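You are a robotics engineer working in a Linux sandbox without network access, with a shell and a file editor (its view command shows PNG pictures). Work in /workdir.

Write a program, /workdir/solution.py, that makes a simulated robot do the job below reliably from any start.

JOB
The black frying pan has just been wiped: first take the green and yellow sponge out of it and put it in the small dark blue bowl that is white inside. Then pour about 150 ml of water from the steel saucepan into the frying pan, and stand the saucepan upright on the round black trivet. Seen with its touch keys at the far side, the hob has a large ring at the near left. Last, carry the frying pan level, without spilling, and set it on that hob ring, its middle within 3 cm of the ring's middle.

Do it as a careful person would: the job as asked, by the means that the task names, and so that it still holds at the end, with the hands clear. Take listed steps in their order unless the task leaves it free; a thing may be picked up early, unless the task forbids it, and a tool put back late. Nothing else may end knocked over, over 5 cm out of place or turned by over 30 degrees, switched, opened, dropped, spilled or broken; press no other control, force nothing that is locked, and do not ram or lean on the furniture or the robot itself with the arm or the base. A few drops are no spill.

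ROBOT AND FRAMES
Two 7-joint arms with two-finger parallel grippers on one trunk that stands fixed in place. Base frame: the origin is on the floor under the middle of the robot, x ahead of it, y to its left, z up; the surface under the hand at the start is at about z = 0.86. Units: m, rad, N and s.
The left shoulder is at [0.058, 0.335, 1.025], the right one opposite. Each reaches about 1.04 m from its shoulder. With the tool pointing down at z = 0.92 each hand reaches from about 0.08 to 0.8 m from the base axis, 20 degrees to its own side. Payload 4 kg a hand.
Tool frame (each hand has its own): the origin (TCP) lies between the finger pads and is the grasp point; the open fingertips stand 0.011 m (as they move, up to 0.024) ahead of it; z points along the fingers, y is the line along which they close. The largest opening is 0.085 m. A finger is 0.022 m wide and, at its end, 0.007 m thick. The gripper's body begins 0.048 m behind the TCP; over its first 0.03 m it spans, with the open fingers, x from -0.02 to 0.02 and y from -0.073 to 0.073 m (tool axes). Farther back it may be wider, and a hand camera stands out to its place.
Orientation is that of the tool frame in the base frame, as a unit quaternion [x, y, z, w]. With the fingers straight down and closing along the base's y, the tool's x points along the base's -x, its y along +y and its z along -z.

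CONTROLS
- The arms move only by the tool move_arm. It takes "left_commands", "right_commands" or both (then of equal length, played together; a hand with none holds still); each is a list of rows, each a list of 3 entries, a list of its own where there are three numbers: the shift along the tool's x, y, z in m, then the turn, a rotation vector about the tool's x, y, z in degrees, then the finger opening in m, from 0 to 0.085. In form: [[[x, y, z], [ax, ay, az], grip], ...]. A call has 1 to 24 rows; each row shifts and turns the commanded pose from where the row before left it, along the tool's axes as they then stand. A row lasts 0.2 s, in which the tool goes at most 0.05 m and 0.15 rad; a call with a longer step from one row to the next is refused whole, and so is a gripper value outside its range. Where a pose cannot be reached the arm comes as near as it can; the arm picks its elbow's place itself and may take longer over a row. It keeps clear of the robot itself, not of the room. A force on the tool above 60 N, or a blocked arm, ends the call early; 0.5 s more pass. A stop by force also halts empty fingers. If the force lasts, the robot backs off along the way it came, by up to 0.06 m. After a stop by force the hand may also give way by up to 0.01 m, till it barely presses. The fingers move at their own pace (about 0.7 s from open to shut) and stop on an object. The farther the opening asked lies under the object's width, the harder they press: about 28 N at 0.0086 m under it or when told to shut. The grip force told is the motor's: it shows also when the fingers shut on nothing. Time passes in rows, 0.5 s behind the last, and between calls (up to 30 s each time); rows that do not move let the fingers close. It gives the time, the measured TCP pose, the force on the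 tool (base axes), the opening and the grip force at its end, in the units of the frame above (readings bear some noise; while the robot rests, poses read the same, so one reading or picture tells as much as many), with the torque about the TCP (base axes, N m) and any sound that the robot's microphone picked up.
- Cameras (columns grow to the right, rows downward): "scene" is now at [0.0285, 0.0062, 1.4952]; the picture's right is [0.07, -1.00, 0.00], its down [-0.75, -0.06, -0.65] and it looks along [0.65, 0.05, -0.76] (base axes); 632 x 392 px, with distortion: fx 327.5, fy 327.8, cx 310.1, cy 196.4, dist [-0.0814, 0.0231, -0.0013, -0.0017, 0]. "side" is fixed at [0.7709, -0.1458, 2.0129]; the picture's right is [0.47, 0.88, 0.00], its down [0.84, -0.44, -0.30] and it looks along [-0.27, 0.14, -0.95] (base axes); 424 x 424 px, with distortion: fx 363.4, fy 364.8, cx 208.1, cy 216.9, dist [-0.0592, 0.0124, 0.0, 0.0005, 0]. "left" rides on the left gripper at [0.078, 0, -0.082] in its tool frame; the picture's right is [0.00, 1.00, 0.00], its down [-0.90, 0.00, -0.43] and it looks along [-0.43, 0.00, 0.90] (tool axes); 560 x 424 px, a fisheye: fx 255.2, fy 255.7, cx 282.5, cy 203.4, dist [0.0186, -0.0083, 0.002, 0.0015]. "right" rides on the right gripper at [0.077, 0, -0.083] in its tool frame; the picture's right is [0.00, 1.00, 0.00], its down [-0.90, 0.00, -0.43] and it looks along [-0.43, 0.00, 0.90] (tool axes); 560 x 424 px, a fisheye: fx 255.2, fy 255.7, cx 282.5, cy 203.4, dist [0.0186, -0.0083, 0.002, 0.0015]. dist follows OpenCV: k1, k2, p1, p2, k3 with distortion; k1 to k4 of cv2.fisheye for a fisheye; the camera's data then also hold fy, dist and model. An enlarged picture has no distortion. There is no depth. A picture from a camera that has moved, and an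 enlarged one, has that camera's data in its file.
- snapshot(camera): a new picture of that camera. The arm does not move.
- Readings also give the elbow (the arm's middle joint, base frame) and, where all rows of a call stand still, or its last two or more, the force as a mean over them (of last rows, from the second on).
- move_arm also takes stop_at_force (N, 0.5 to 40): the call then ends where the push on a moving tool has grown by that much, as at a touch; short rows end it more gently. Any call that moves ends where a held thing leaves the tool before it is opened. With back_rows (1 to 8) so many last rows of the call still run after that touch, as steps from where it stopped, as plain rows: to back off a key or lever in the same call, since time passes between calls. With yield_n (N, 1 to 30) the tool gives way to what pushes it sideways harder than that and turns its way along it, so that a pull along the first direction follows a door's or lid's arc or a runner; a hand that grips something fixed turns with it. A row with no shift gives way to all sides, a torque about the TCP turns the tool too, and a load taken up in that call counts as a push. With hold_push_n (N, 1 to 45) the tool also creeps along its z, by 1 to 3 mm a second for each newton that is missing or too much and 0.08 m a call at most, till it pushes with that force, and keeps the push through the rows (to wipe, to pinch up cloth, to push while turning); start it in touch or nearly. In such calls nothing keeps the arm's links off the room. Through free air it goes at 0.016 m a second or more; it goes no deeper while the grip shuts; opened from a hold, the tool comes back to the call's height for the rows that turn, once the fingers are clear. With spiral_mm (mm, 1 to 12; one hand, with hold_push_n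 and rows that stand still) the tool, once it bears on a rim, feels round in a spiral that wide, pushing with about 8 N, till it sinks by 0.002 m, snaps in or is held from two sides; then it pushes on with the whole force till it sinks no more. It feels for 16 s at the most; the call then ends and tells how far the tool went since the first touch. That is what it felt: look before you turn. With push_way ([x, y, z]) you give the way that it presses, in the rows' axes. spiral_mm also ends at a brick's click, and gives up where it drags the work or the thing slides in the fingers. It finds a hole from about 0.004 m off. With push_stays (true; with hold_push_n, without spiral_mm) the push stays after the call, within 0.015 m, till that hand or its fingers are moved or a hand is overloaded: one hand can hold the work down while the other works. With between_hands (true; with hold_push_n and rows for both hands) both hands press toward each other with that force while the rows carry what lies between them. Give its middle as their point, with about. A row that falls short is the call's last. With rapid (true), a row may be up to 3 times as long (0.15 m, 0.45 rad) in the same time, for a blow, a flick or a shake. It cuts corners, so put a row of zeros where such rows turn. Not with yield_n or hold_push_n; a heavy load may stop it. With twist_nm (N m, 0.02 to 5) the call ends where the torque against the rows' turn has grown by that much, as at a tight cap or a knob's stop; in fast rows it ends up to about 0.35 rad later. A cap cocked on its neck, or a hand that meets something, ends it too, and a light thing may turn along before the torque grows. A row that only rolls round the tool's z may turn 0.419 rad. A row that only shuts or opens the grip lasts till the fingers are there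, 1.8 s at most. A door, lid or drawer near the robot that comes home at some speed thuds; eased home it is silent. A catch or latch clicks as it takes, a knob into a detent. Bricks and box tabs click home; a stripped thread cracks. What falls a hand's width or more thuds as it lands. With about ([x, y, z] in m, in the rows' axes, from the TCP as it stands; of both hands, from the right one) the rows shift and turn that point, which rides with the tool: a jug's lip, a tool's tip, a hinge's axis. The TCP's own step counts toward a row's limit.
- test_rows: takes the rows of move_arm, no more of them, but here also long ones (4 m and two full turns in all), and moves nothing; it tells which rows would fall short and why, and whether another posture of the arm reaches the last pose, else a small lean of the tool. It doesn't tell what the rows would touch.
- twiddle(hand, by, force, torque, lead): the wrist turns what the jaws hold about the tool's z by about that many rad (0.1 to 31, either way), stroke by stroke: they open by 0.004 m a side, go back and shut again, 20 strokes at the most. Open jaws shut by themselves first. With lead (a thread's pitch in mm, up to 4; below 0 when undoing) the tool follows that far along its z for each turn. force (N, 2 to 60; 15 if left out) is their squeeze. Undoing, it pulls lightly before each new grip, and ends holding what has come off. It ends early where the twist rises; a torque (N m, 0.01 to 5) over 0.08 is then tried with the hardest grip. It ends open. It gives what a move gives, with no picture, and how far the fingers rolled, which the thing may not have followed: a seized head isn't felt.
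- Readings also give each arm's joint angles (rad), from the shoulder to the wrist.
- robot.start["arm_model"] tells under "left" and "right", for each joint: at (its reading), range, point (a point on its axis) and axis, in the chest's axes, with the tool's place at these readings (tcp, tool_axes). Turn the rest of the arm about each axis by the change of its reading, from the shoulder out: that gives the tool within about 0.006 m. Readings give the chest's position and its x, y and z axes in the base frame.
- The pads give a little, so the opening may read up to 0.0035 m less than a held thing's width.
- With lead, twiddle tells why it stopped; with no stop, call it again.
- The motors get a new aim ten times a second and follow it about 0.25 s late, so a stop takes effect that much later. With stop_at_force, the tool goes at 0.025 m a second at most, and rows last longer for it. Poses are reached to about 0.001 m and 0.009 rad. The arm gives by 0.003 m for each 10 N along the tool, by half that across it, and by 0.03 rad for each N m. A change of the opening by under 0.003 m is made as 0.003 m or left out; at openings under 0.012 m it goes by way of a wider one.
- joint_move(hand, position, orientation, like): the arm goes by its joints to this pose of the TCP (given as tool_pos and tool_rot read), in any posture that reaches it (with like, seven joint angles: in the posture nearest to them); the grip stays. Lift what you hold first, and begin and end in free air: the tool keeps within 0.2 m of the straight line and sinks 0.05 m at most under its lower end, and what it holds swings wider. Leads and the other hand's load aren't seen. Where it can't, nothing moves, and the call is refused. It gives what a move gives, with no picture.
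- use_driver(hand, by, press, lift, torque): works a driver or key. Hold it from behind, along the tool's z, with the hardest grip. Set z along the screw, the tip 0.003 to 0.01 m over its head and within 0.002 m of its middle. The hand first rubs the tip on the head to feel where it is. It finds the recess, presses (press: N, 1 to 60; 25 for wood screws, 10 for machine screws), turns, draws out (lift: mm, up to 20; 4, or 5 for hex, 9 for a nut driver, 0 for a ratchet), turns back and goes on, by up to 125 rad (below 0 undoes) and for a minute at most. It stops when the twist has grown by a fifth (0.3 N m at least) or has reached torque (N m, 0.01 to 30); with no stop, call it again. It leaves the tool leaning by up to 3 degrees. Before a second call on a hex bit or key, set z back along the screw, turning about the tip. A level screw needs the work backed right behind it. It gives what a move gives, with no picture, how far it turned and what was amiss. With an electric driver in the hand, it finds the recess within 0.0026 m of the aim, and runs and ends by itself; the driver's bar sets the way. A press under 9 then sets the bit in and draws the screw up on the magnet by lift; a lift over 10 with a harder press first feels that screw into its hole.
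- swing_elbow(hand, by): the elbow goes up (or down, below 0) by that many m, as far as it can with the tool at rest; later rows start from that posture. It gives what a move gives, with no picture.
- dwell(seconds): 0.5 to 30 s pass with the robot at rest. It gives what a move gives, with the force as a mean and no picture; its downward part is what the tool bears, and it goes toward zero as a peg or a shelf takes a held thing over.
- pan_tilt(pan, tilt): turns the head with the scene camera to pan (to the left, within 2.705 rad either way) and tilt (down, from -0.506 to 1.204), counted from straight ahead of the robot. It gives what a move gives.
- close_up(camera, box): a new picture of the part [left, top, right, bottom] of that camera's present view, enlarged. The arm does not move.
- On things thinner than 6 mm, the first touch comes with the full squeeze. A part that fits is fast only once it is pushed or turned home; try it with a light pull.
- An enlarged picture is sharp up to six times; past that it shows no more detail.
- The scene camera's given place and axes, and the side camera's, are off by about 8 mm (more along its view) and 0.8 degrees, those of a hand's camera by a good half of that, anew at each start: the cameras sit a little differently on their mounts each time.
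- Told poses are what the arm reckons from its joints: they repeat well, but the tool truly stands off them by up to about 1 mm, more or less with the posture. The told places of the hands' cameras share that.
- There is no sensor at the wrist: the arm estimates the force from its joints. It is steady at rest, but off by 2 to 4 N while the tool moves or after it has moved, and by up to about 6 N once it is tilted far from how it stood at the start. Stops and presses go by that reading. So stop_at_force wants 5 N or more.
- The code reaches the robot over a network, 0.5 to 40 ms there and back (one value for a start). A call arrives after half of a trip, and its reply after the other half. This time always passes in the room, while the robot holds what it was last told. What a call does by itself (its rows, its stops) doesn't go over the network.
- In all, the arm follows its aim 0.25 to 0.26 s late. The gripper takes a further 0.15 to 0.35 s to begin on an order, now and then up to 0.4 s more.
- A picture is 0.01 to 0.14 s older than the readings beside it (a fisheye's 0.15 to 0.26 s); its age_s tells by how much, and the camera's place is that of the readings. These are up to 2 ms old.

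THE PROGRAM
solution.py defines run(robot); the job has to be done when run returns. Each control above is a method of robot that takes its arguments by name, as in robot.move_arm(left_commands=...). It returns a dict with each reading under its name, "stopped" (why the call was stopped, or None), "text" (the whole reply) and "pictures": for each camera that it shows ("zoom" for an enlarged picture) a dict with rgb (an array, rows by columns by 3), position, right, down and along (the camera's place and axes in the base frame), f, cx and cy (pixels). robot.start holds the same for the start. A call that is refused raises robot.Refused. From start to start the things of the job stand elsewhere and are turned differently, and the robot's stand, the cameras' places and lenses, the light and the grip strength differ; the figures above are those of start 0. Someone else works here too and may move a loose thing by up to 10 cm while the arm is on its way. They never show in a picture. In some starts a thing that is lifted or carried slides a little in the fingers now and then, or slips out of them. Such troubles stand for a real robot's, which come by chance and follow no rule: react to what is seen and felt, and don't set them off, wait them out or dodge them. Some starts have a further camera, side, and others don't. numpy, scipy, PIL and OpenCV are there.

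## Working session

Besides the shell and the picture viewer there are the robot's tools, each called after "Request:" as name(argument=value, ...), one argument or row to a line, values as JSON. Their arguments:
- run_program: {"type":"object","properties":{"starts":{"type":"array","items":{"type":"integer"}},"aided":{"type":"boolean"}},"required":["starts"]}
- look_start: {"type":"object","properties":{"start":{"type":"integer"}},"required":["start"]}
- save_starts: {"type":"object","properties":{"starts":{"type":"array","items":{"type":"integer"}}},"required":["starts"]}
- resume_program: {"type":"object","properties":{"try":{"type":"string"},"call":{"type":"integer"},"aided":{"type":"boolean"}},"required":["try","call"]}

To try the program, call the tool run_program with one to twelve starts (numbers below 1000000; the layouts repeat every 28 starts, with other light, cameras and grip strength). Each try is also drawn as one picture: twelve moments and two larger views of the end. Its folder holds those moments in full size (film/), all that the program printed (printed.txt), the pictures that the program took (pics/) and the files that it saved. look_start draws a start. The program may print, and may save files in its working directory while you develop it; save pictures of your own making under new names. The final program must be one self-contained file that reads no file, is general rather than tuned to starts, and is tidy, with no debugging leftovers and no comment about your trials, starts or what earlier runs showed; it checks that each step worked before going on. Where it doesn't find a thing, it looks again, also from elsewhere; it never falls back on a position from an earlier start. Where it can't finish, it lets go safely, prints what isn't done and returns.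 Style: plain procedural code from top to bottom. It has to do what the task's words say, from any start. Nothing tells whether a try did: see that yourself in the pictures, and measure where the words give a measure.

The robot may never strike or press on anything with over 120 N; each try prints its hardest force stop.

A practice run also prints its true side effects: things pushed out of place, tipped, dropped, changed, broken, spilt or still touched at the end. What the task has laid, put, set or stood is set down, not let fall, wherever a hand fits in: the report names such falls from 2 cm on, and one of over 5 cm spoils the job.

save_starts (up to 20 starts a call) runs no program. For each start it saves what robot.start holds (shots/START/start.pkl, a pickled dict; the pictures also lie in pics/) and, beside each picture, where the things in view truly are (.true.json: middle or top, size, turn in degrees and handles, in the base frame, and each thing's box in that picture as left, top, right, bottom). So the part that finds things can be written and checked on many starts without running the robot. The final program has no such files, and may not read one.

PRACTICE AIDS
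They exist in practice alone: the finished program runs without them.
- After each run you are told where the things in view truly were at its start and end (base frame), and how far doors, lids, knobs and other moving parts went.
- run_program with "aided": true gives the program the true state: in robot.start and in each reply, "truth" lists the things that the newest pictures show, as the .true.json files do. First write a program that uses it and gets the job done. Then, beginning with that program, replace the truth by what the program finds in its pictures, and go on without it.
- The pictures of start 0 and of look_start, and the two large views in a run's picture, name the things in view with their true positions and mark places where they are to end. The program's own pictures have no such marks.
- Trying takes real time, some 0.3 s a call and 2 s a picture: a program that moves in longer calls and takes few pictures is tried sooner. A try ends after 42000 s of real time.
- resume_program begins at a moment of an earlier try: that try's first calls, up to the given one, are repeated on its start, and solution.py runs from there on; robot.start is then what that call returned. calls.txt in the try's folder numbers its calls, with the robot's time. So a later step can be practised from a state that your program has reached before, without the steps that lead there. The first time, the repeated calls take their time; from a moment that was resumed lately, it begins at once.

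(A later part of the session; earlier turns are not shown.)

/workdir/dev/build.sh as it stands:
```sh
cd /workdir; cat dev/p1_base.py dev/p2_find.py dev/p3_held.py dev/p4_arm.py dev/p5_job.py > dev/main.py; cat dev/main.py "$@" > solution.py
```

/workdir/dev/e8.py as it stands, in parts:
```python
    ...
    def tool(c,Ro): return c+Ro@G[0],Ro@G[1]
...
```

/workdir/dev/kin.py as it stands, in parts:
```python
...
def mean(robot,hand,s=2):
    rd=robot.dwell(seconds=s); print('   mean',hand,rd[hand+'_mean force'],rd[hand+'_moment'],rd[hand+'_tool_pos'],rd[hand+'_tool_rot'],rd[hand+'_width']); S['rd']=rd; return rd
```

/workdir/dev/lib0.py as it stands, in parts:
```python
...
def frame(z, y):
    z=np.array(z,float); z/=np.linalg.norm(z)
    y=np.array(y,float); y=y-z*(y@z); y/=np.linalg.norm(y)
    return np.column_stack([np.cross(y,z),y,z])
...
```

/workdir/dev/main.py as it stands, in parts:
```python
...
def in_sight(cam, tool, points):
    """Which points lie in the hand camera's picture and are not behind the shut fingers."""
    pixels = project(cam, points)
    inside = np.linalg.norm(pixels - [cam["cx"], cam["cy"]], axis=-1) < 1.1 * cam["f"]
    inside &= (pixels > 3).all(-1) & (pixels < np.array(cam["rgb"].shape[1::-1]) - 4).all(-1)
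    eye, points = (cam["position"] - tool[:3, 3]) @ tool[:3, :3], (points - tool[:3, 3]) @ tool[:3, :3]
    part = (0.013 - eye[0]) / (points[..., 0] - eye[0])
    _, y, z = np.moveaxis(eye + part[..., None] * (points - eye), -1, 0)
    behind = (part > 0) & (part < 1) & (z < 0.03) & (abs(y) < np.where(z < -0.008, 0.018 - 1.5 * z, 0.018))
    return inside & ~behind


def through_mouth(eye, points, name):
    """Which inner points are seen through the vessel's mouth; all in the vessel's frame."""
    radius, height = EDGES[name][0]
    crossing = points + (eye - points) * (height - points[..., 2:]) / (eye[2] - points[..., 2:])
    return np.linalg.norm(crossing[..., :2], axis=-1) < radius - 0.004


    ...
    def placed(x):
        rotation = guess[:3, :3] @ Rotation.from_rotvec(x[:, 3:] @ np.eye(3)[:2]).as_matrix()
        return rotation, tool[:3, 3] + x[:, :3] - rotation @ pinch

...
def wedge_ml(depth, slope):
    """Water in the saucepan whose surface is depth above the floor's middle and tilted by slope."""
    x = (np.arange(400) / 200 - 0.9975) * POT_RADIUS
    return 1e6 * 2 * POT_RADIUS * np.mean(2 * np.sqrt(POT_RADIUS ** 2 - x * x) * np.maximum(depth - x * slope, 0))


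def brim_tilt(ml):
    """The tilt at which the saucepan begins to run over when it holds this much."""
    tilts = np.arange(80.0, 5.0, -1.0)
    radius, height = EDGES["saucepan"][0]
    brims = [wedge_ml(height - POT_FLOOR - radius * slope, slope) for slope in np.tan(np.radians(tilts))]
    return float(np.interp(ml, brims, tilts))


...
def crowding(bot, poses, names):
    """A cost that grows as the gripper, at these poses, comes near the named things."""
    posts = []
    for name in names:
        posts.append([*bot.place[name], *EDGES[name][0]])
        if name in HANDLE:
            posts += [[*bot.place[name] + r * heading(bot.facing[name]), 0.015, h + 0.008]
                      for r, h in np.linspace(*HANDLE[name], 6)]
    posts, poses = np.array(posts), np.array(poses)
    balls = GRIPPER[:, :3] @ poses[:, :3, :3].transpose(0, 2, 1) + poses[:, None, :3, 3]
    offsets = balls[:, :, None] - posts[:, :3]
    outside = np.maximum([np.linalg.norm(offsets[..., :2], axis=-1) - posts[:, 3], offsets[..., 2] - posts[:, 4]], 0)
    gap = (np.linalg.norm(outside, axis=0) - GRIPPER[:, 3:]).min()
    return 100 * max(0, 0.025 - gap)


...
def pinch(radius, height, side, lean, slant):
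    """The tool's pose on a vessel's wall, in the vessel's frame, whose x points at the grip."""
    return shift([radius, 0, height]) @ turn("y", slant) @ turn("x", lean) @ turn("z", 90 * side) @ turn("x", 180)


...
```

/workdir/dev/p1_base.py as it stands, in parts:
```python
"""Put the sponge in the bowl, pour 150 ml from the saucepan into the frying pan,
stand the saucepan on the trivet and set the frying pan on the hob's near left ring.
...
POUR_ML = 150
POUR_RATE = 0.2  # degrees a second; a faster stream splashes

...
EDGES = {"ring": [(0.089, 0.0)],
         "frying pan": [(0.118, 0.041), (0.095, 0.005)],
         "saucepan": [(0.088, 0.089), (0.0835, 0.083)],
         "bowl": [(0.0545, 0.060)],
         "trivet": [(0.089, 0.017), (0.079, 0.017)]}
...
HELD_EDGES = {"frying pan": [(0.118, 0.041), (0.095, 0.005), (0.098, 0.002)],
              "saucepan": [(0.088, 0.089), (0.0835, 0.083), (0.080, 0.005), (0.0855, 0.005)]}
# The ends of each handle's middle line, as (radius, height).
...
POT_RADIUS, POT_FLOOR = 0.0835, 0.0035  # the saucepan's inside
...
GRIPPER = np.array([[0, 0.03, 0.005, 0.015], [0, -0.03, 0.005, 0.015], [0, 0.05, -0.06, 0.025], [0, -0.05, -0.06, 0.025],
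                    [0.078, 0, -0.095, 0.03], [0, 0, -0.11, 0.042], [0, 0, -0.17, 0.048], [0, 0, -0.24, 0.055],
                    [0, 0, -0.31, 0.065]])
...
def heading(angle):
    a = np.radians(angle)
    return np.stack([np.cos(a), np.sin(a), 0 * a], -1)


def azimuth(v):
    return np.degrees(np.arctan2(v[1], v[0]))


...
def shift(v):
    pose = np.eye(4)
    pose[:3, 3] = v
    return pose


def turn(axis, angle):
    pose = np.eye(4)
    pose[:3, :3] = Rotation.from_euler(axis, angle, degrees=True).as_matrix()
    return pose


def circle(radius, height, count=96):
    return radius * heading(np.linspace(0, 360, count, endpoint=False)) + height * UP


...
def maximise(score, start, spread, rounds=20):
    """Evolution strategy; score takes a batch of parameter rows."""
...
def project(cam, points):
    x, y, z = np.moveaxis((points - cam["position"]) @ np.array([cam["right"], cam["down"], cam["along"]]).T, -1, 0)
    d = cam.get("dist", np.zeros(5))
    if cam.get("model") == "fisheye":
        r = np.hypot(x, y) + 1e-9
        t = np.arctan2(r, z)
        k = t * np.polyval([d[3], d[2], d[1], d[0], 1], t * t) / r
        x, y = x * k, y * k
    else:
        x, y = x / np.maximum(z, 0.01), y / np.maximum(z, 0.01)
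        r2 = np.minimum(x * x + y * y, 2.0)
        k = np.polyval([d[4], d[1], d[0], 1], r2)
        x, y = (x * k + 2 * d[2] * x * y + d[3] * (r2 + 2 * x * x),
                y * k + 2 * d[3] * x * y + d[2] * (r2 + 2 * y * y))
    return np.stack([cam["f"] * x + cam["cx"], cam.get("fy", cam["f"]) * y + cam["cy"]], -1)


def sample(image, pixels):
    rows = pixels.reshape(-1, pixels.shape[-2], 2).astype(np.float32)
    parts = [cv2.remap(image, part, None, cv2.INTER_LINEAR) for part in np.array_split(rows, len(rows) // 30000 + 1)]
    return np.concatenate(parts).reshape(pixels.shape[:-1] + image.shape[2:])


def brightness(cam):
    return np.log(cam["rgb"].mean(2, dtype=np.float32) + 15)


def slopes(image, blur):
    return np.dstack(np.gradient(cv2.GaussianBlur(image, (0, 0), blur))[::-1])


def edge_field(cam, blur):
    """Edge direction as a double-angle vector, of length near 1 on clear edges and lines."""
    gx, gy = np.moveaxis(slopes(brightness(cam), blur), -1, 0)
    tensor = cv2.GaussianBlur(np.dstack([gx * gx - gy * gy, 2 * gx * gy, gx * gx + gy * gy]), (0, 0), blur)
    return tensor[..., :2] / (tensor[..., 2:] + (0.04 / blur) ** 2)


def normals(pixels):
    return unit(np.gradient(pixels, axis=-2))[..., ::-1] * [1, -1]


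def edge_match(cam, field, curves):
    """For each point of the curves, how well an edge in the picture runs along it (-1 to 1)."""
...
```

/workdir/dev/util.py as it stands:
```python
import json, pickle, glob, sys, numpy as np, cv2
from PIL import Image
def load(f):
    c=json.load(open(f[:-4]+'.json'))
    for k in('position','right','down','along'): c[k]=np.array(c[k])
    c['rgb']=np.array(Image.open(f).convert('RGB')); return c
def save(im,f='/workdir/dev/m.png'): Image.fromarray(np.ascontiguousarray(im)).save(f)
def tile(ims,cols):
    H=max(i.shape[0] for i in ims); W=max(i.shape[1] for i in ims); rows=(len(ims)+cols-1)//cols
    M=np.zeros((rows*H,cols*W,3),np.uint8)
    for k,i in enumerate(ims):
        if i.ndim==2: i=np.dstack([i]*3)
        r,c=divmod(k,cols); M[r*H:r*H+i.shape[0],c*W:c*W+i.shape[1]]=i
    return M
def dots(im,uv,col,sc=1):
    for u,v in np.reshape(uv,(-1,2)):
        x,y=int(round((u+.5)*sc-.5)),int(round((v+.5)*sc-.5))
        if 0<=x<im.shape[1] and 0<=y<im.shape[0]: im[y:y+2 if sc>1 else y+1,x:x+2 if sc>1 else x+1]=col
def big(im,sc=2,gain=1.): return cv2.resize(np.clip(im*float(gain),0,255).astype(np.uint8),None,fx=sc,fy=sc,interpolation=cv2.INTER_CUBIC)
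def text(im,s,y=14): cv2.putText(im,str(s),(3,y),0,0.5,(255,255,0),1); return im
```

View /workdir/dev/m.png

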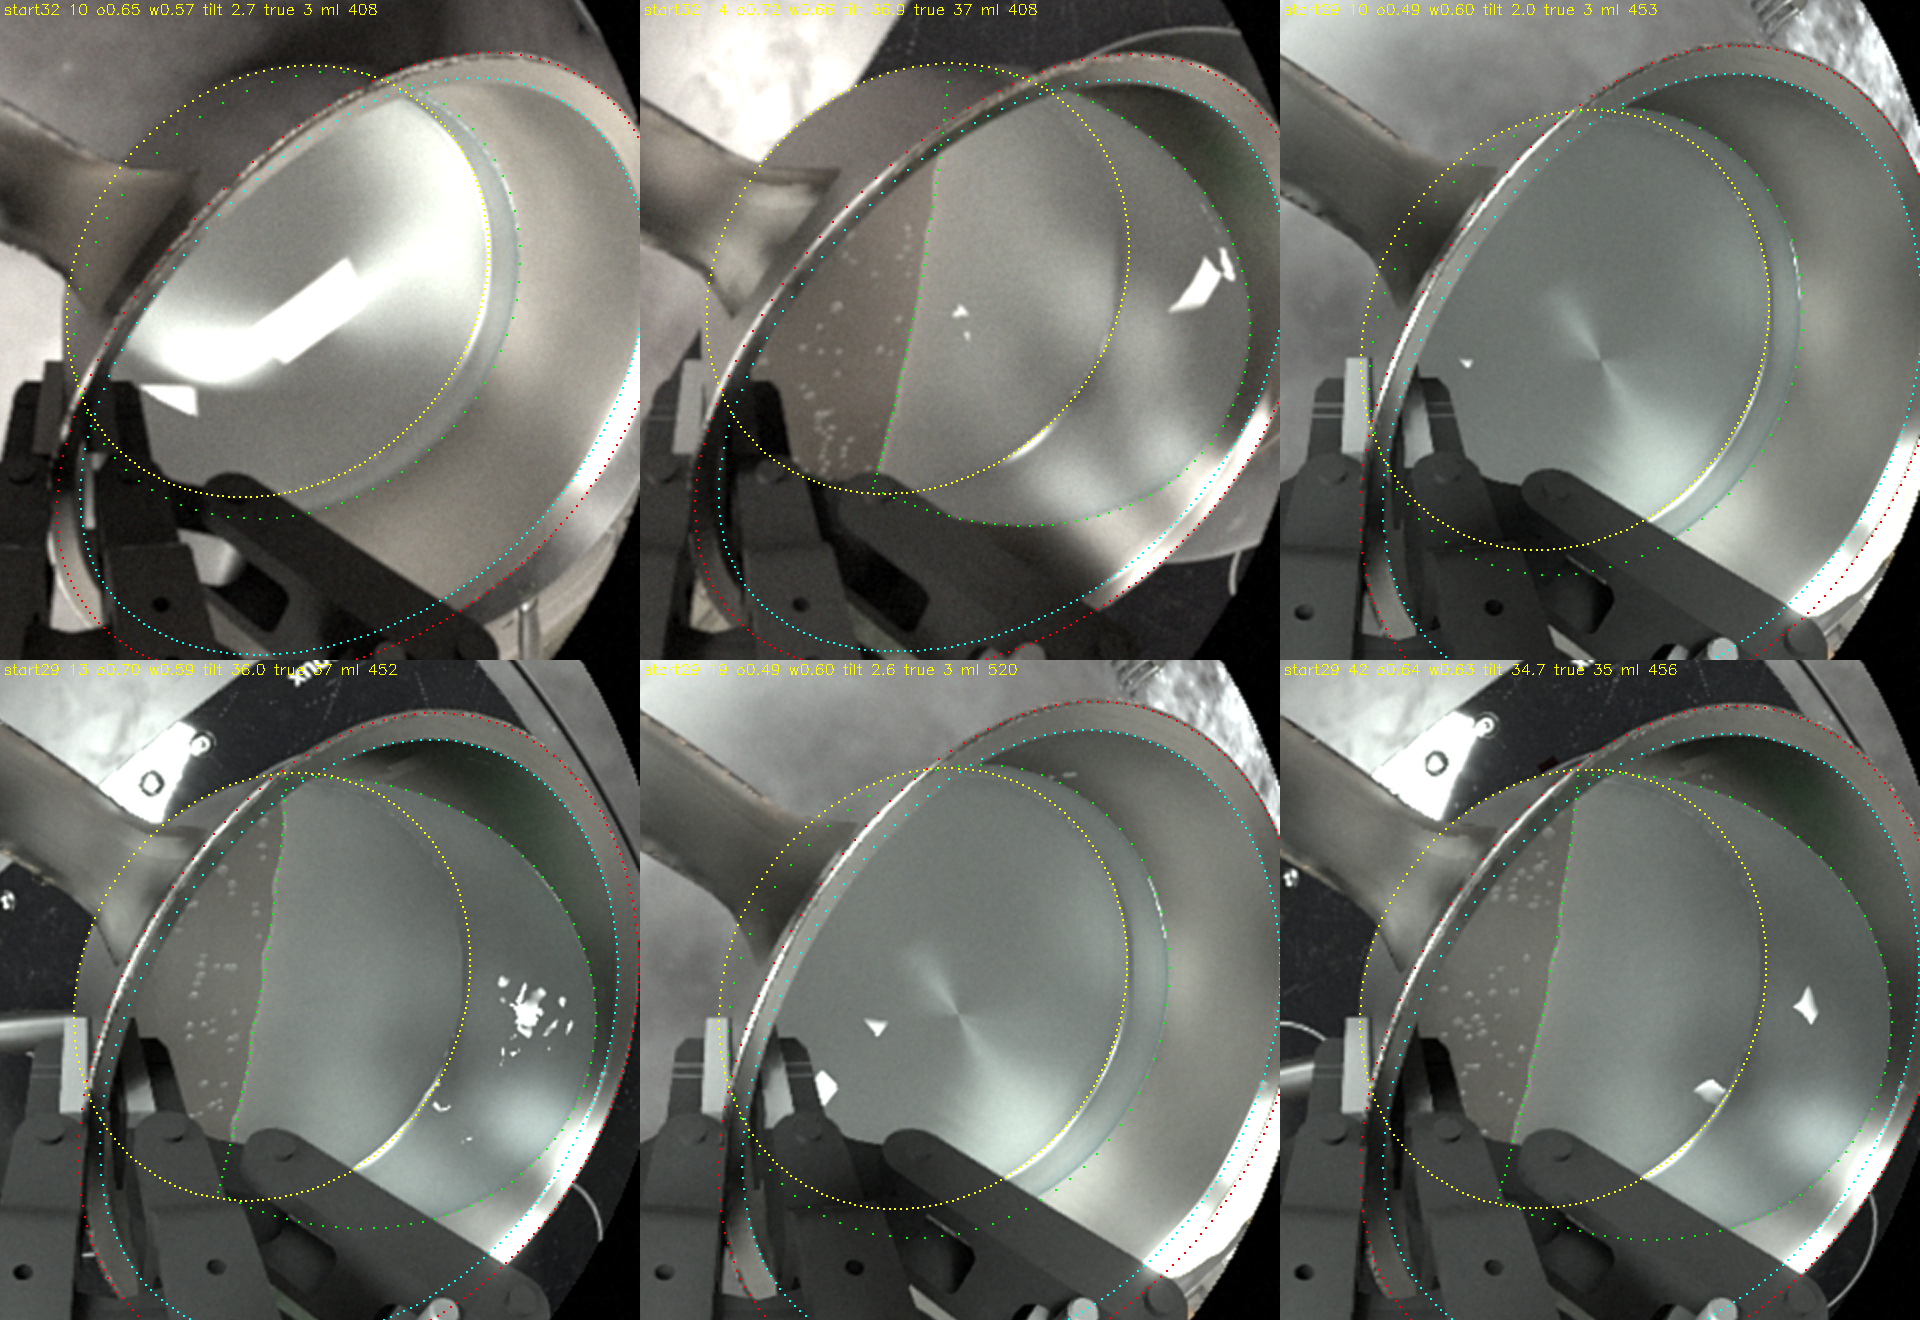

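```bash
cd /workdir; cat > dev/p3_held.py <<'E'
# ---------------------------------------------------------------- things in the hand

def in_sight(cam, tool, points):
    """Which points lie in the hand camera's picture and are not behind the shut fingers."""
    pixels = project(cam, points)
    inside = np.linalg.norm(pixels - [cam["cx"], cam["cy"]], axis=-1) < 1.1 * cam["f"]
    inside &= (pixels > 3).all(-1) & (pixels < np.array(cam["rgb"].shape[1::-1]) - 4).all(-1)
    eye, points = (cam["position"] - tool[:3, 3]) @ tool[:3, :3], (points - tool[:3, 3]) @ tool[:3, :3]
    part = (0.013 - eye[0]) / (points[..., 0] - eye[0])
    _, y, z = np.moveaxis(eye + part[..., None] * (points - eye), -1, 0)
    behind = (part > 0) & (part < 1) & (z < 0.03) & (abs(y) < np.where(z < -0.008, 0.018 - 1.5 * z, 0.018))
    return inside & ~behind


def through_mouth(eye, points, name):
    """Which inner points are seen through the vessel's mouth; all in the vessel's frame."""
    radius, height = EDGES[name][0]
    crossing = points + (eye - points) * (height - points[..., 2:]) / (eye[2] - points[..., 2:])
    return np.linalg.norm(crossing[..., :2], axis=-1) < radius - 0.004


def wedge_ml(depth, slope):
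    """Water in the saucepan whose surface is depth above the floor's middle and tilted by slope."""
    x = (np.arange(400) / 200 - 0.9975) * POT_RADIUS
    return 1e6 * 2 * POT_RADIUS * np.mean(2 * np.sqrt(POT_RADIUS ** 2 - x * x) * np.maximum(depth - x * slope, 0))


def brim_tilt(ml):
    """The tilt at which the saucepan begins to run over when it holds this much."""
    tilts = np.arange(80.0, 5.0, -1.0)
    radius, height = EDGES["saucepan"][0]
    brims = [wedge_ml(height - POT_FLOOR - radius * slope, slope) for slope in np.tan(np.radians(tilts))]
    return float(np.interp(ml, brims, tilts))


def water_edge(depth, gradient):
    """The water's outline in the saucepan's frame: 72 points on the wall, then 40 across the floor."""
    slope, uphill = np.linalg.norm(gradient, axis=1)[:, None] + 1e-6, azimuth(gradient.T)[:, None]
    end = np.degrees(np.arccos(np.clip(depth / slope / POT_RADIUS, -1, 1)))
    wall = POT_RADIUS * heading(uphill + end + (180 - end) * np.linspace(0, 2, 72))
    points = np.hstack([wall, np.linspace(wall[:, -1], wall[:, 0], 42, axis=1)[:, 1:-1]])
    points[..., 2] = POT_FLOOR + depth - (points[..., :2] * gradient[:, None]).sum(-1)
    return points


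def fit_held(cam, tool, name, guess):
    """Fit the held vessel to the hand camera's picture: its pose, the fit's score, and the saucepan's water in ml.

    The unknowns are a shift along the tool's axes, two tilts about the grip, and the water's depth and slosh.
    """
    spread = np.array([0.004, 0.004, 0.006, 0.04, 0.05, 0.1, 0.012, 0.012])
    grip = np.linalg.solve(guess, tool[:, 3])[:3]
    eye = (cam["position"] - guess[:3, 3]) @ guess[:3, :3]
    curves = np.array([circle(r, h, 128) for r, h in HELD_EDGES[name]])
    weights = in_sight(cam, tool, placed(guess, curves))
    weights[1:-1] &= through_mouth(eye, curves[1:-1], name)
    weights[-1] &= (curves[-1] * (eye - curves[-1]))[:, :2].sum(1) > 0
    blue_green = np.log(cam["rgb"].astype(np.float32) + 8) @ np.float32([-1, 0.5, 0.5])

    def poses(x):
        found = np.tile(guess, (len(x), 1, 1))
        found[:, :3, :3] = guess[:3, :3] @ Rotation.from_rotvec(x[:, 3:5] @ np.eye(3)[:2]).as_matrix()
        found[:, :3, 3] = placed(tool, x[:, :3]) - found[:, :3, :3] @ grip
        return found

    def gradient(pose, x):
        return pose[..., 2, :2] / pose[..., 2, 2:3] + x[..., 6:]

    def outline(x):
        return (edge_match(cam, field, placed(poses(x)[:, None], curves)) * weights).sum((1, 2)) / weights.sum()

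    def water(x):
        pose = poses(x)
        inner = water_edge(x[:, 5:6], gradient(pose, x))
        points = placed(pose, inner)
        pixels = project(cam, points)
        seen = through_mouth(eye, inner, name) & in_sight(cam, tool, points)
        seen[:, 72:] &= np.linalg.norm(inner[:, 71] - inner[:, 0], axis=-1)[:, None] > 0.04
        each = np.tanh((sample(tint, pixels) * normals(pixels)).sum(-1)) + 0.5 * edge_match(cam, field, points)
        return (each * seen).sum(1) / (seen.sum(1) + 10)

    def likely(x):
        return sum(part(x) for part in parts) - 0.004 * ((x / spread) ** 2).sum(1)

    x, parts = np.zeros(8), [outline]
    for blur, reach in ((3.0, 1.2), (2.5, 0.7), (1.3, 0.3)):
        field, tint = edge_field(cam, blur), 40 * blur * slopes(blue_green, 1.2 * blur)
        x = maximise(likely, x, reach * spread * np.r_[np.ones(5), 0.04, 1, 1], 14)
        if name == "saucepan" and water not in parts:
            trials = np.tile(np.r_[x[:5], 0, 0, 0], (250, 1))
            trials[:, 5] = np.linspace(-0.9 * POT_RADIUS * np.linalg.norm(gradient(guess, x)), 0.05, 250)
            x, parts = trials[water(trials).argmax()], [outline, water]
    pose = poses(x[None])[0]
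    return pose, min(part(x[None])[0] for part in parts), wedge_ml(x[5], np.linalg.norm(gradient(pose, x)))


E
python3 - <<'E'
import re
p='/workdir/dev/p1_base.py'; s=open(p).read()
s=s.replace('"saucepan": [(0.088, 0.089), (0.0835, 0.083), (0.080, 0.005), (0.0855, 0.005)]}','"saucepan": [(0.088, 0.089), (0.0835, 0.083), (0.0855, 0.005)]}')
s=s.replace('''def circle(radius''','''def placed(pose, points):
    return points @ np.swapaxes(pose[..., :3, :3], -1, -2) + pose[..., None, :3, 3]


def circle(radius''')
s=s.replace('POUR_RATE = 0.2  # degrees a second; a faster stream splashes','POUR_SPEED = 0.0008  # tilts the saucepan by 0.2 degrees a second; a faster stream splashes')
open(p,'w').write(s)
p='/workdir/dev/p4_arm.py'; s=open(p).read()
s=s.replace("    balls = GRIPPER[:, :3] @ poses[:, :3, :3].transpose(0, 2, 1) + poses[:, None, :3, 3]\n    offsets = balls[:, :, None] - posts[:, :3]","    offsets = placed(poses, GRIPPER[:, :3])[:, :, None] - posts[:, :3]")
open(p,'w').write(s)
E
sh dev/build.sh
cat > dev/t9.py <<'E'
import sys,pickle,time; sys.path.insert(0,'dev')
from util import *
exec(open('dev/main.py').read())
from multiprocessing import Pool
jobs=[]
for run,hold in (('015_start32',pinch(0.0845,0.068,-1,0,0)),('015_start29',pinch(0.0845,0.068,-1,-12,0))):
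  L=pickle.load(open(f'runs/{run}/log.pkl','rb'))
  for i,e in enumerate(L):
    c=[c for c in e['calls'] if c[0]=='held']
    if c and i<24: jobs.append((run,i,e,c[0],hold if (run,i)!=('015_start32',20) else pinch(0.0845,0.068,1,0,0)))
def f(j):
    run,i,e,c,hold=j; cam=e['cam']; tool=c[2]; out='%s %d true %s'%(run[4:],i,[t for t in e['truth'] if t['name']=='saucepan'][0]['tilt'])
    for dz,sg,pv in ((0,-2.5,0),(-0.012,-2.5,0),(0,4,0),(0,-2.5,8),(-0.008,3,-6)):
        sag=shift([0.0845,0,0.068-dz])@turn('y',sg)@turn('x',pv)@shift([-0.0845,0,-0.068])
        guess=tool@np.linalg.inv(hold)@sag
        pose,sc,ml=fit_held(cam,tool,'saucepan',guess)
        out+=' | %.2f %4.1f %3.0f z%.0f'%(sc,np.degrees(np.arccos(pose[2,2])),ml,1000*np.linalg.solve(pose,tool[:,3])[2])
    return out
cv2.setNumThreads(1)
with Pool() as p: print('\n'.join(p.map(f,jobs)))
E
OMP_NUM_THREADS=1 python3 dev/t9.py
```

```text
start32 10 true 3 | 0.57  2.7 412 z70 | 0.50  0.6 306 z68 | 0.50  2.5 287 z74 | 0.57  3.7 391 z68 | 0.54  1.0 285 z66
start32 12 true 3 | 0.55  1.9 410 z72 | 0.51  1.5 281 z66 | 0.40  6.3 208 z79 | 0.51  2.5 408 z71 | 0.48  2.4 307 z66
start32 13 true 27 | 0.69 27.5 399 z69 | 0.69 27.6 400 z69 | 0.69 27.3 399 z70 | 0.65 27.5 397 z69 | 0.67 27.2 395 z69
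start32 14 true 37 | 0.66 36.7 408 z71 | 0.66 37.2 409 z71 | 0.66 36.9 412 z72 | 0.64 36.7 407 z71 | 0.65 36.6 412 z72
start32 15 true 37 | 0.66 36.7 408 z72 | 0.65 37.2 410 z71 | 0.66 36.3 414 z73 | 0.64 36.7 409 z71 | 0.65 36.6 412 z73
start32 16 true 37 | 0.65 36.7 410 z72 | 0.65 37.0 413 z71 | 0.65 35.9 412 z73 | 0.63 36.6 410 z71 | 0.64 36.7 416 z73
start32 20 true 0 | 0.49  2.6 231 z95 | 0.30 12.0 1001 z81 | 0.30 13.0 1057 z86 | 0.25  3.5 808 z63 | 0.29 14.9 1231 z86
start29 10 true 3 | 0.49  2.0 453 z66 | 0.60  7.3 240 z75 | 0.56  7.7 244 z78 | 0.42  6.2 338 z75 | 0.62  7.3 229 z76
start29 12 true 10 | 0.48  8.7 489 z66 | 0.53  4.0 199 z74 | 0.65  5.7 209 z79 | 0.46  8.7 485 z64 | 0.67  5.6 196 z77
start29 13 true 37 | 0.59 36.0 453 z72 | 0.59 36.5 457 z72 | 0.57 35.8 454 z72 | 0.57 36.1 454 z72 | 0.58 35.8 452 z72
start29 14 true 37 | 0.58 35.9 455 z72 | 0.58 36.5 458 z72 | 0.56 35.9 456 z72 | 0.56 36.2 455 z72 | 0.57 35.9 455 z72
start29 15 true 37 | 0.59 35.8 459 z73 | 0.58 36.4 464 z72 | 0.57 35.8 461 z73 | 0.57 36.1 461 z72 | 0.58 35.8 460 z73
start29 19 true 3 | 0.49  2.7 522 z65 | 0.56  7.2 269 z75 | 0.55  7.7 312 z80 | 0.46  6.9 391 z76 | 0.58  7.3 242 z77
start29 21 true 10 | 0.52  9.2 460 z67 | 0.65  5.7 193 z78 | 0.65  6.2 210 z80 | 0.51  9.1 462 z66 | 0.67  6.1 199 z80
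start29 22 true 35 | 0.61 34.4 455 z67 | 0.61 35.3 459 z66 | 0.59 34.3 456 z67 | 0.59 34.8 456 z66 | 0.61 34.4 457 z67
start29 23 true 35 | 0.61 34.2 459 z68 | 0.61 35.2 462 z66 | 0.59 34.3 461 z68 | 0.59 34.7 458 z66 | 0.61 34.5 462 z68
```

```bash
cd /workdir; python3 - <<'E'
p='/workdir/dev/p3_held.py'; s=open(p).read()
s=s.replace('''    weights[1:-1] &= through_mouth(eye, curves[1:-1], name)
    weights[-1] &= (curves[-1] * (eye - curves[-1]))[:, :2].sum(1) > 0
''','''    weights[1] &= through_mouth(eye, curves[1], name)
    weights[2] &= through_mouth(eye, curves[2], name) | ((curves[2] * (eye - curves[2]))[:, :2].sum(1) > 0)
''')
open(p,'w').write(s)
E
sh dev/build.sh; OMP_NUM_THREADS=1 python3 dev/t9.py
```

```text
start32 10 true 3 | 0.57  2.3 404 z71 | 0.54  2.3 393 z70 | 0.54  2.2 389 z70 | 0.53  3.9 372 z72 | 0.52  2.3 347 z67
start32 12 true 3 | 0.51  2.6 410 z71 | 0.50  3.3 410 z69 | 0.48  2.1 422 z72 | 0.48  3.2 409 z70 | 0.48  3.6 368 z67
start32 13 true 27 | 0.62 27.6 399 z69 | 0.63 27.8 400 z68 | 0.60 27.5 399 z69 | 0.56 27.6 398 z69 | 0.59 27.6 399 z69
start32 14 true 37 | 0.57 36.8 409 z72 | 0.52 37.2 410 z71 | 0.52 36.8 415 z73 | 0.56 36.9 409 z71 | 0.51 36.7 412 z72
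start32 15 true 37 | 0.57 36.9 410 z71 | 0.53 37.3 411 z71 | 0.52 36.9 415 z72 | 0.56 36.9 410 z71 | 0.51 36.8 413 z72
start32 16 true 37 | 0.57 36.9 411 z71 | 0.52 37.1 415 z72 | 0.52 36.8 416 z73 | 0.55 36.9 412 z71 | 0.51 36.8 416 z72
start32 20 true 0 | 0.45  2.8 264 z102 | 0.44  6.8 199 z38 | 0.40 13.9 438 z60 | 0.39  3.3 220 z95 | 0.45 13.4 415 z57
start29 10 true 3 | 0.46  1.9 452 z67 | 0.48  2.2 441 z66 | 0.42  4.0 304 z74 | 0.43  2.6 446 z66 | 0.43  0.3 418 z69
start29 12 true 10 | 0.43  8.5 485 z66 | 0.54  3.6 205 z73 | 0.50  3.8 239 z77 | 0.40  3.2 238 z76 | 0.54  3.5 215 z75
start29 13 true 37 | 0.58 36.1 452 z72 | 0.58 37.1 458 z71 | 0.56 36.7 460 z72 | 0.53 36.3 453 z71 | 0.56 36.8 461 z72
start29 14 true 37 | 0.58 36.1 454 z72 | 0.58 37.0 459 z71 | 0.45 25.3 400 z88 | 0.54 36.2 454 z71 | 0.57 36.7 462 z72
start29 15 true 37 | 0.57 36.2 458 z72 | 0.58 36.9 466 z71 | 0.54 36.0 472 z74 | 0.53 36.4 461 z72 | 0.56 36.7 467 z72
start29 19 true 3 | 0.46  2.5 525 z66 | 0.47  6.6 236 z75 | 0.48  7.4 281 z80 | 0.39  5.2 503 z64 | 0.48  6.9 240 z76
start29 21 true 10 | 0.46  8.8 463 z68 | 0.55  3.8 206 z75 | 0.52  4.4 234 z78 | 0.44  8.8 458 z67 | 0.55  3.5 191 z75
start29 22 true 35 | 0.52 34.2 455 z67 | 0.53 35.5 459 z65 | 0.51 34.1 454 z67 | 0.48 34.6 455 z66 | 0.53 34.1 456 z67
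start29 23 true 35 | 0.52 34.2 458 z68 | 0.54 35.3 461 z66 | 0.53 34.6 461 z67 | 0.49 34.7 458 z66 | 0.54 34.9 464 z67
```

```bash
cd /workdir; cat > dev/t10.py <<'E'
import sys,pickle,time; sys.path.insert(0,'dev')
from util import *
exec(open('dev/main.py').read())
L=pickle.load(open(f'runs/015_start29/log.pkl','rb')); ims=[]
e=L[21]; c=[c for c in e['calls'] if c[0]=='held'][0]; cam=e['cam']; tool=c[2]; hold=pinch(0.0845,0.068,-1,-12,0)
for dz,sg,pv in ((0,-2.5,0),(-0.012,-2.5,0)):
    sag=shift([0.0845,0,0.068-dz])@turn('y',sg)@turn('x',pv)@shift([-0.0845,0,-0.068])
    pose,sc,ml=fit_held(cam,tool,'saucepan',tool@np.linalg.inv(hold)@sag)
    im=big(cam['rgb'],3,1.3)
    for (r,h),col in zip(HELD_EDGES['saucepan'],[(255,0,0),(0,255,255),(255,255,0)]):
        dots(im,project(cam,placed(pose,circle(r,h,200))),col,3)
    ims.append(im[150:1150,720:])
save(tile(ims,2))
E
python3 dev/t10.py
```

```text
(no output)
```

View /workdir/dev/m.png

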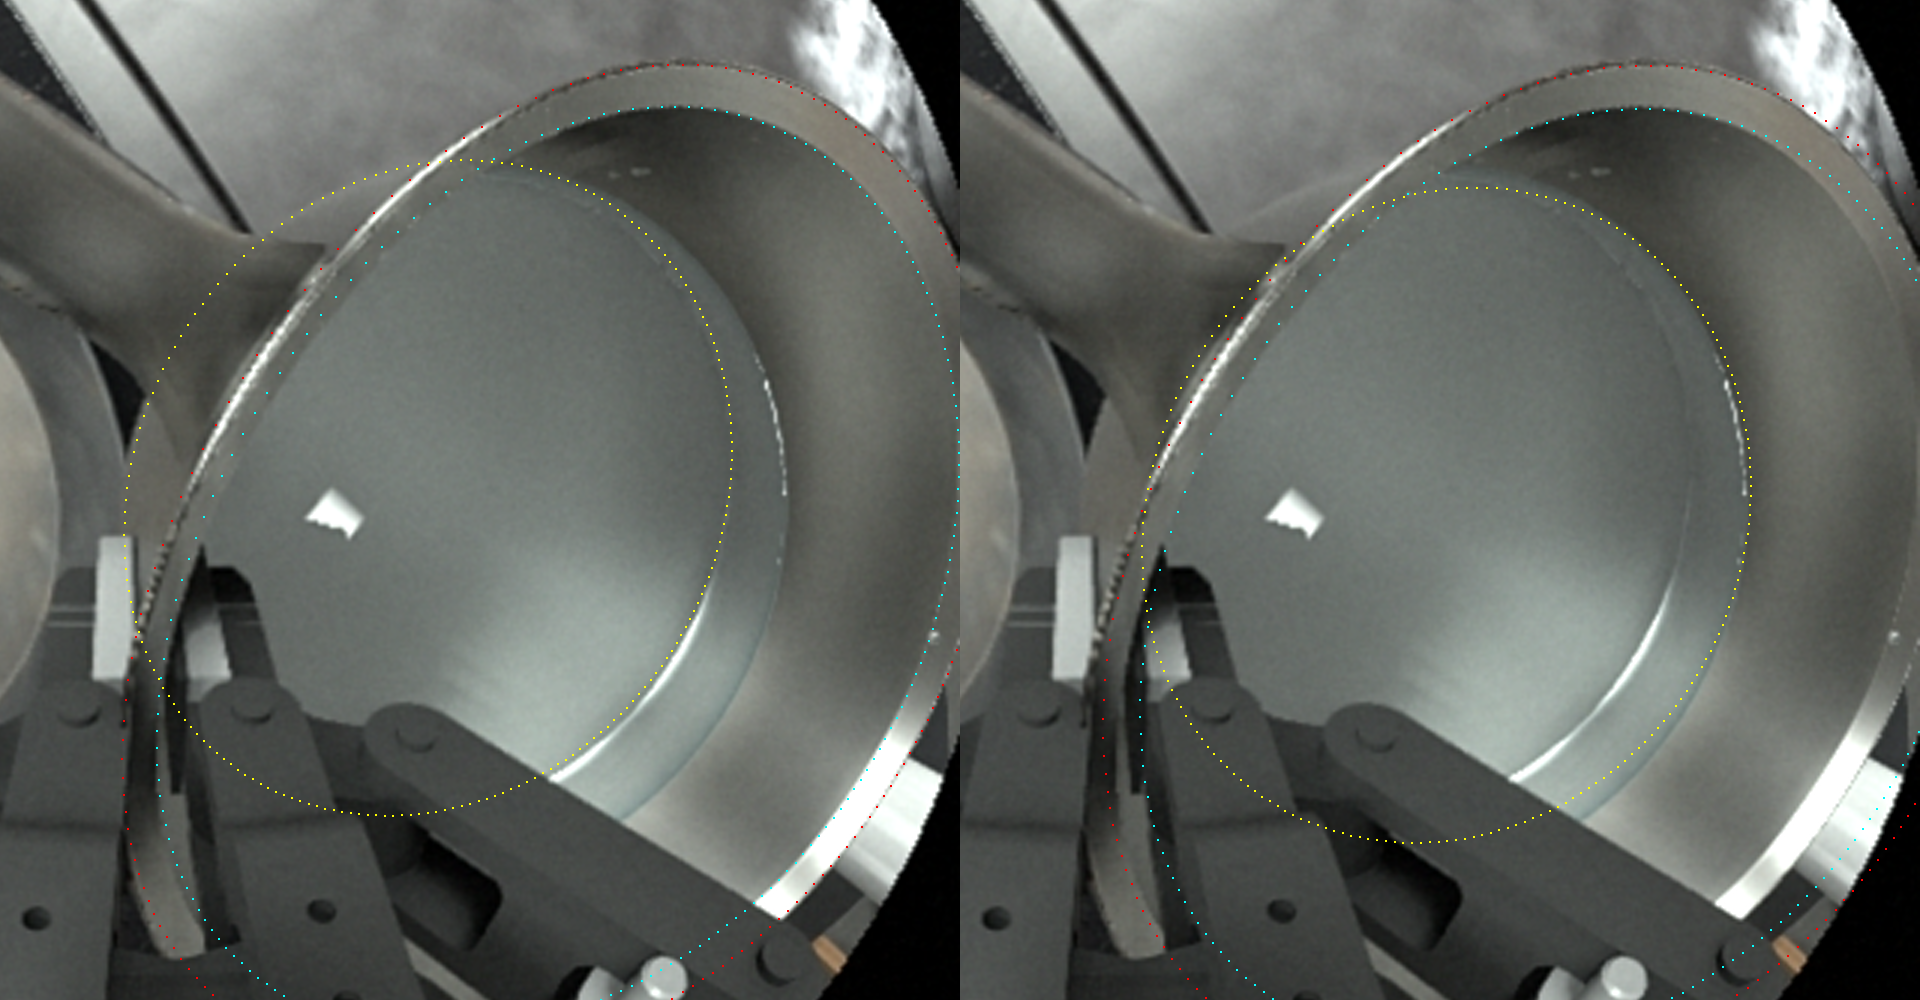

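```bash
cd /workdir; cat > dev/t11.py <<'E'
import sys,pickle,time; sys.path.insert(0,'dev')
from util import *
for s in range(0,40,3):
  for h in ('left','right'):
    c=load(f'shots/{s}/pics/000_{h}.png') if glob.glob(f'shots/{s}/pics/000_{h}.png') else load(glob.glob(f'shots/{s}/pics/*{h}.png')[0])
    g=c['rgb'].max(2); yy,xx=np.mgrid[:g.shape[0],:g.shape[1]]; r=np.hypot(xx-c['cx'],yy-c['cy']); r2=np.hypot(xx-279.5,yy-211.5)
    print(s,h,g.shape,round(c['f']),round(c['cx']),round(c['cy']),'%.1f %.3f %.1f'%(r[g>40].max(),r[g>40].max()/c['f'],r2[g>40].max()),end=' | ')
  print()
E
python3 dev/t11.py
```

```text
0 left (424, 560) 255 282 203 292.6 1.146 299.5 | 0 right (424, 560) 255 282 203 292.5 1.146 299.9 | 
3 left (424, 560) 255 282 203 292.4 1.146 299.4 | 3 right (424, 560) 255 282 203 292.3 1.146 299.4 | 
6 left (424, 560) 255 282 203 293.1 1.148 300.2 | 6 right (424, 560) 255 282 203 291.2 1.141 298.8 | 
9 left (424, 560) 255 282 203 292.3 1.145 299.5 | 9 right (424, 560) 255 282 203 292.7 1.147 300.0 | 
12 left (424, 560) 255 282 203 292.9 1.148 300.2 | 12 right (424, 560) 255 282 203 292.5 1.146 299.6 | 
15 left (424, 560) 255 282 203 292.6 1.146 299.5 | 15 right (424, 560) 255 282 203 292.0 1.144 298.7 | 
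18 left (424, 560) 255 282 203 292.4 1.146 299.5 | 18 right (424, 560) 255 282 203 291.6 1.143 298.8 | 
21 left (424, 560) 255 282 203 292.0 1.144 299.5 | 21 right (424, 560) 255 282 203 291.9 1.144 298.8 | 
24 left (424, 560) 255 282 203 292.6 1.146 299.5 | 24 right (424, 560) 255 282 203 292.3 1.145 298.8 | 
27 left (424, 560) 255 282 203 292.6 1.146 299.5 | 27 right (424, 560) 255 282 203 291.9 1.144 299.2 | 
30 left (424, 560) 255 282 203 292.6 1.146 299.5 | 30 right (424, 560) 255 282 203 291.9 1.144 298.8 | 
33 left (424, 560) 255 282 203 292.5 1.146 299.5 | 33 right (424, 560) 255 282 203 292.0 1.144 299.0 | 
36 left (424, 560) 255 282 203 292.4 1.146 299.5 | 36 right (424, 560) 255 282 203 292.0 1.144 299.4 | 
39 left (424, 560) 255 282 203 292.9 1.148 300.0 | 39 right (424, 560) 255 282 203 291.2 1.141 298.8 | 
```

```bash
cd /workdir; python3 - <<'E'
p='/workdir/dev/p3_held.py'; s=open(p).read()
a=s.index('def through_mouth'); b=s.index('def wedge_ml')
s=s[:a]+'''def past_rim(eye, points, name):
    """How far outside the vessel's rim the lines of sight to the points pass; all in the vessel's frame."""
    radius, height = EDGES[name][0]
    crossing = points + (eye - points) * (height - points[..., 2:]) / (eye[..., 2:] - points[..., 2:])
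    return np.linalg.norm(crossing[..., :2], axis=-1) - radius


'''+s[b:]
a=s.index('    eye = (cam["position"] - guess'); b=s.index('    blue_green =')
s=s[:a]+'''    curves = np.array([circle(r, h, 128) for r, h in HELD_EDGES[name]])
'''+s[b:]
a=s.index('    def outline(x)'); b=s.index('    def water(x)')
s=s[:a]+'''    def eyes(pose):
        return (cam["position"] - pose[:, None, :3, 3]) @ pose[:, :3, :3]

    def outline(x):
        pose = poses(x)
        eye, points = eyes(pose), placed(pose[:, None], curves)
        seen, past = in_sight(cam, tool, points), past_rim(eye[:, None], curves, name)
        outer_side = (curves[2] * (eye - curves[2]))[..., :2].sum(-1) > 0
        seen[:, 1] &= past[:, 1] < -0.004
        seen[:, 2] &= (past[:, 2] < -0.004) | (past[:, 2] > 0.005) & outer_side
        return (edge_match(cam, field, points) * seen).sum((1, 2)) / (0.5 * seen.sum((1, 2)) + 100)

'''+s[b:]
s=s.replace('seen = through_mouth(eye, inner, name) & in_sight(cam, tool, points)','seen = (past_rim(eyes(pose), inner, name) < -0.004) & in_sight(cam, tool, points)')
open(p,'w').write(s)
p='/workdir/dev/p1_base.py'; s=open(p).read()
s=s.replace('''    gx, gy = np.moveaxis(slopes(brightness(cam), blur), -1, 0)
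''','''    gx, gy = np.moveaxis(slopes(brightness(cam), blur), -1, 0)
    if cam.get("model") == "fisheye":  # leave out the black border
        rows, columns = np.indices(gx.shape)
        gx, gy = np.array([gx, gy]) * (np.hypot(columns - cam["cx"], rows - cam["cy"]) < 1.13 * cam["f"] - 3 * blur)
''')
open(p,'w').write(s)
E
sh dev/build.sh; time OMP_NUM_THREADS=1 python3 dev/t9.py
```

```text
start32 10 true 3 | 0.50  2.3 405 z71 | 0.50  2.5 398 z70 | 0.50  2.2 405 z71 | 0.47  3.8 386 z72 | 0.50  1.8 411 z71
start32 12 true 3 | 0.44  2.4 412 z71 | 0.44  2.9 404 z70 | 0.44  2.2 412 z71 | 0.44  3.2 409 z70 | 0.44  2.1 412 z71
start32 13 true 27 | 0.52 27.6 399 z69 | 0.53 27.8 398 z68 | 0.52 27.6 399 z69 | 0.53 27.6 400 z69 | 0.52 27.7 400 z69
start32 14 true 37 | 0.51 36.8 408 z71 | 0.51 36.9 408 z71 | 0.50 36.7 408 z71 | 0.51 37.0 412 z72 | 0.51 36.6 411 z72
start32 15 true 37 | 0.51 36.8 408 z71 | 0.51 37.0 408 z71 | 0.50 36.7 408 z71 | 0.51 37.0 412 z71 | 0.50 36.7 407 z71
start32 16 true 37 | 0.50 37.0 411 z71 | 0.50 37.1 411 z71 | 0.50 36.7 409 z71 | 0.50 37.0 412 z71 | 0.50 36.6 409 z71
start32 20 true 0 | 0.49  1.1 414 z109 | 0.48  2.2 411 z102 | 0.27  9.7 306 z62 | 0.49  1.7 427 z108 | 0.30 10.6 312 z52
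start29 10 true 3 | 0.44  2.0 450 z67 | 0.44  2.2 450 z66 | 0.43  0.1 451 z71 | 0.44  2.4 452 z66 | 0.43  0.5 453 z70
start29 12 true 10 | 0.41  8.5 485 z66 | 0.40  8.9 479 z64 | 0.41  8.5 485 z67 | 0.40  8.4 491 z65 | 0.41  8.7 480 z66
start29 13 true 37 | 0.56 36.4 453 z71 | 0.57 36.6 452 z71 | 0.56 36.2 454 z72 | 0.57 36.5 454 z71 | 0.57 36.5 456 z71
start29 14 true 37 | 0.57 36.4 455 z71 | 0.57 36.6 453 z71 | 0.57 36.1 455 z72 | 0.57 36.5 456 z71 | 0.56 36.1 455 z72
start29 15 true 37 | 0.56 36.3 460 z72 | 0.56 36.5 458 z71 | 0.56 36.0 464 z73 | 0.56 36.4 461 z71 | 0.56 36.4 461 z72
start29 19 true 3 | 0.44  2.7 522 z66 | 0.44  2.9 517 z65 | 0.44  2.2 522 z67 | 0.44  3.0 522 z67 | 0.44  2.6 530 z66
start29 21 true 10 | 0.43  8.5 466 z69 | 0.43  9.3 445 z65 | 0.43  8.5 463 z70 | 0.43  8.4 463 z68 | 0.43  8.9 458 z69
start29 22 true 35 | 0.48 35.1 457 z66 | 0.48 35.3 457 z65 | 0.48 34.8 457 z66 | 0.49 35.5 459 z65 | 0.48 35.0 459 z66
start29 23 true 35 | 0.49 35.0 460 z66 | 0.49 35.2 460 z66 | 0.49 34.8 462 z67 | 0.49 35.1 460 z66 | 0.49 34.9 463 z67
real	0m45.984s
user	1m28.415s
sys	0m2.232s
```

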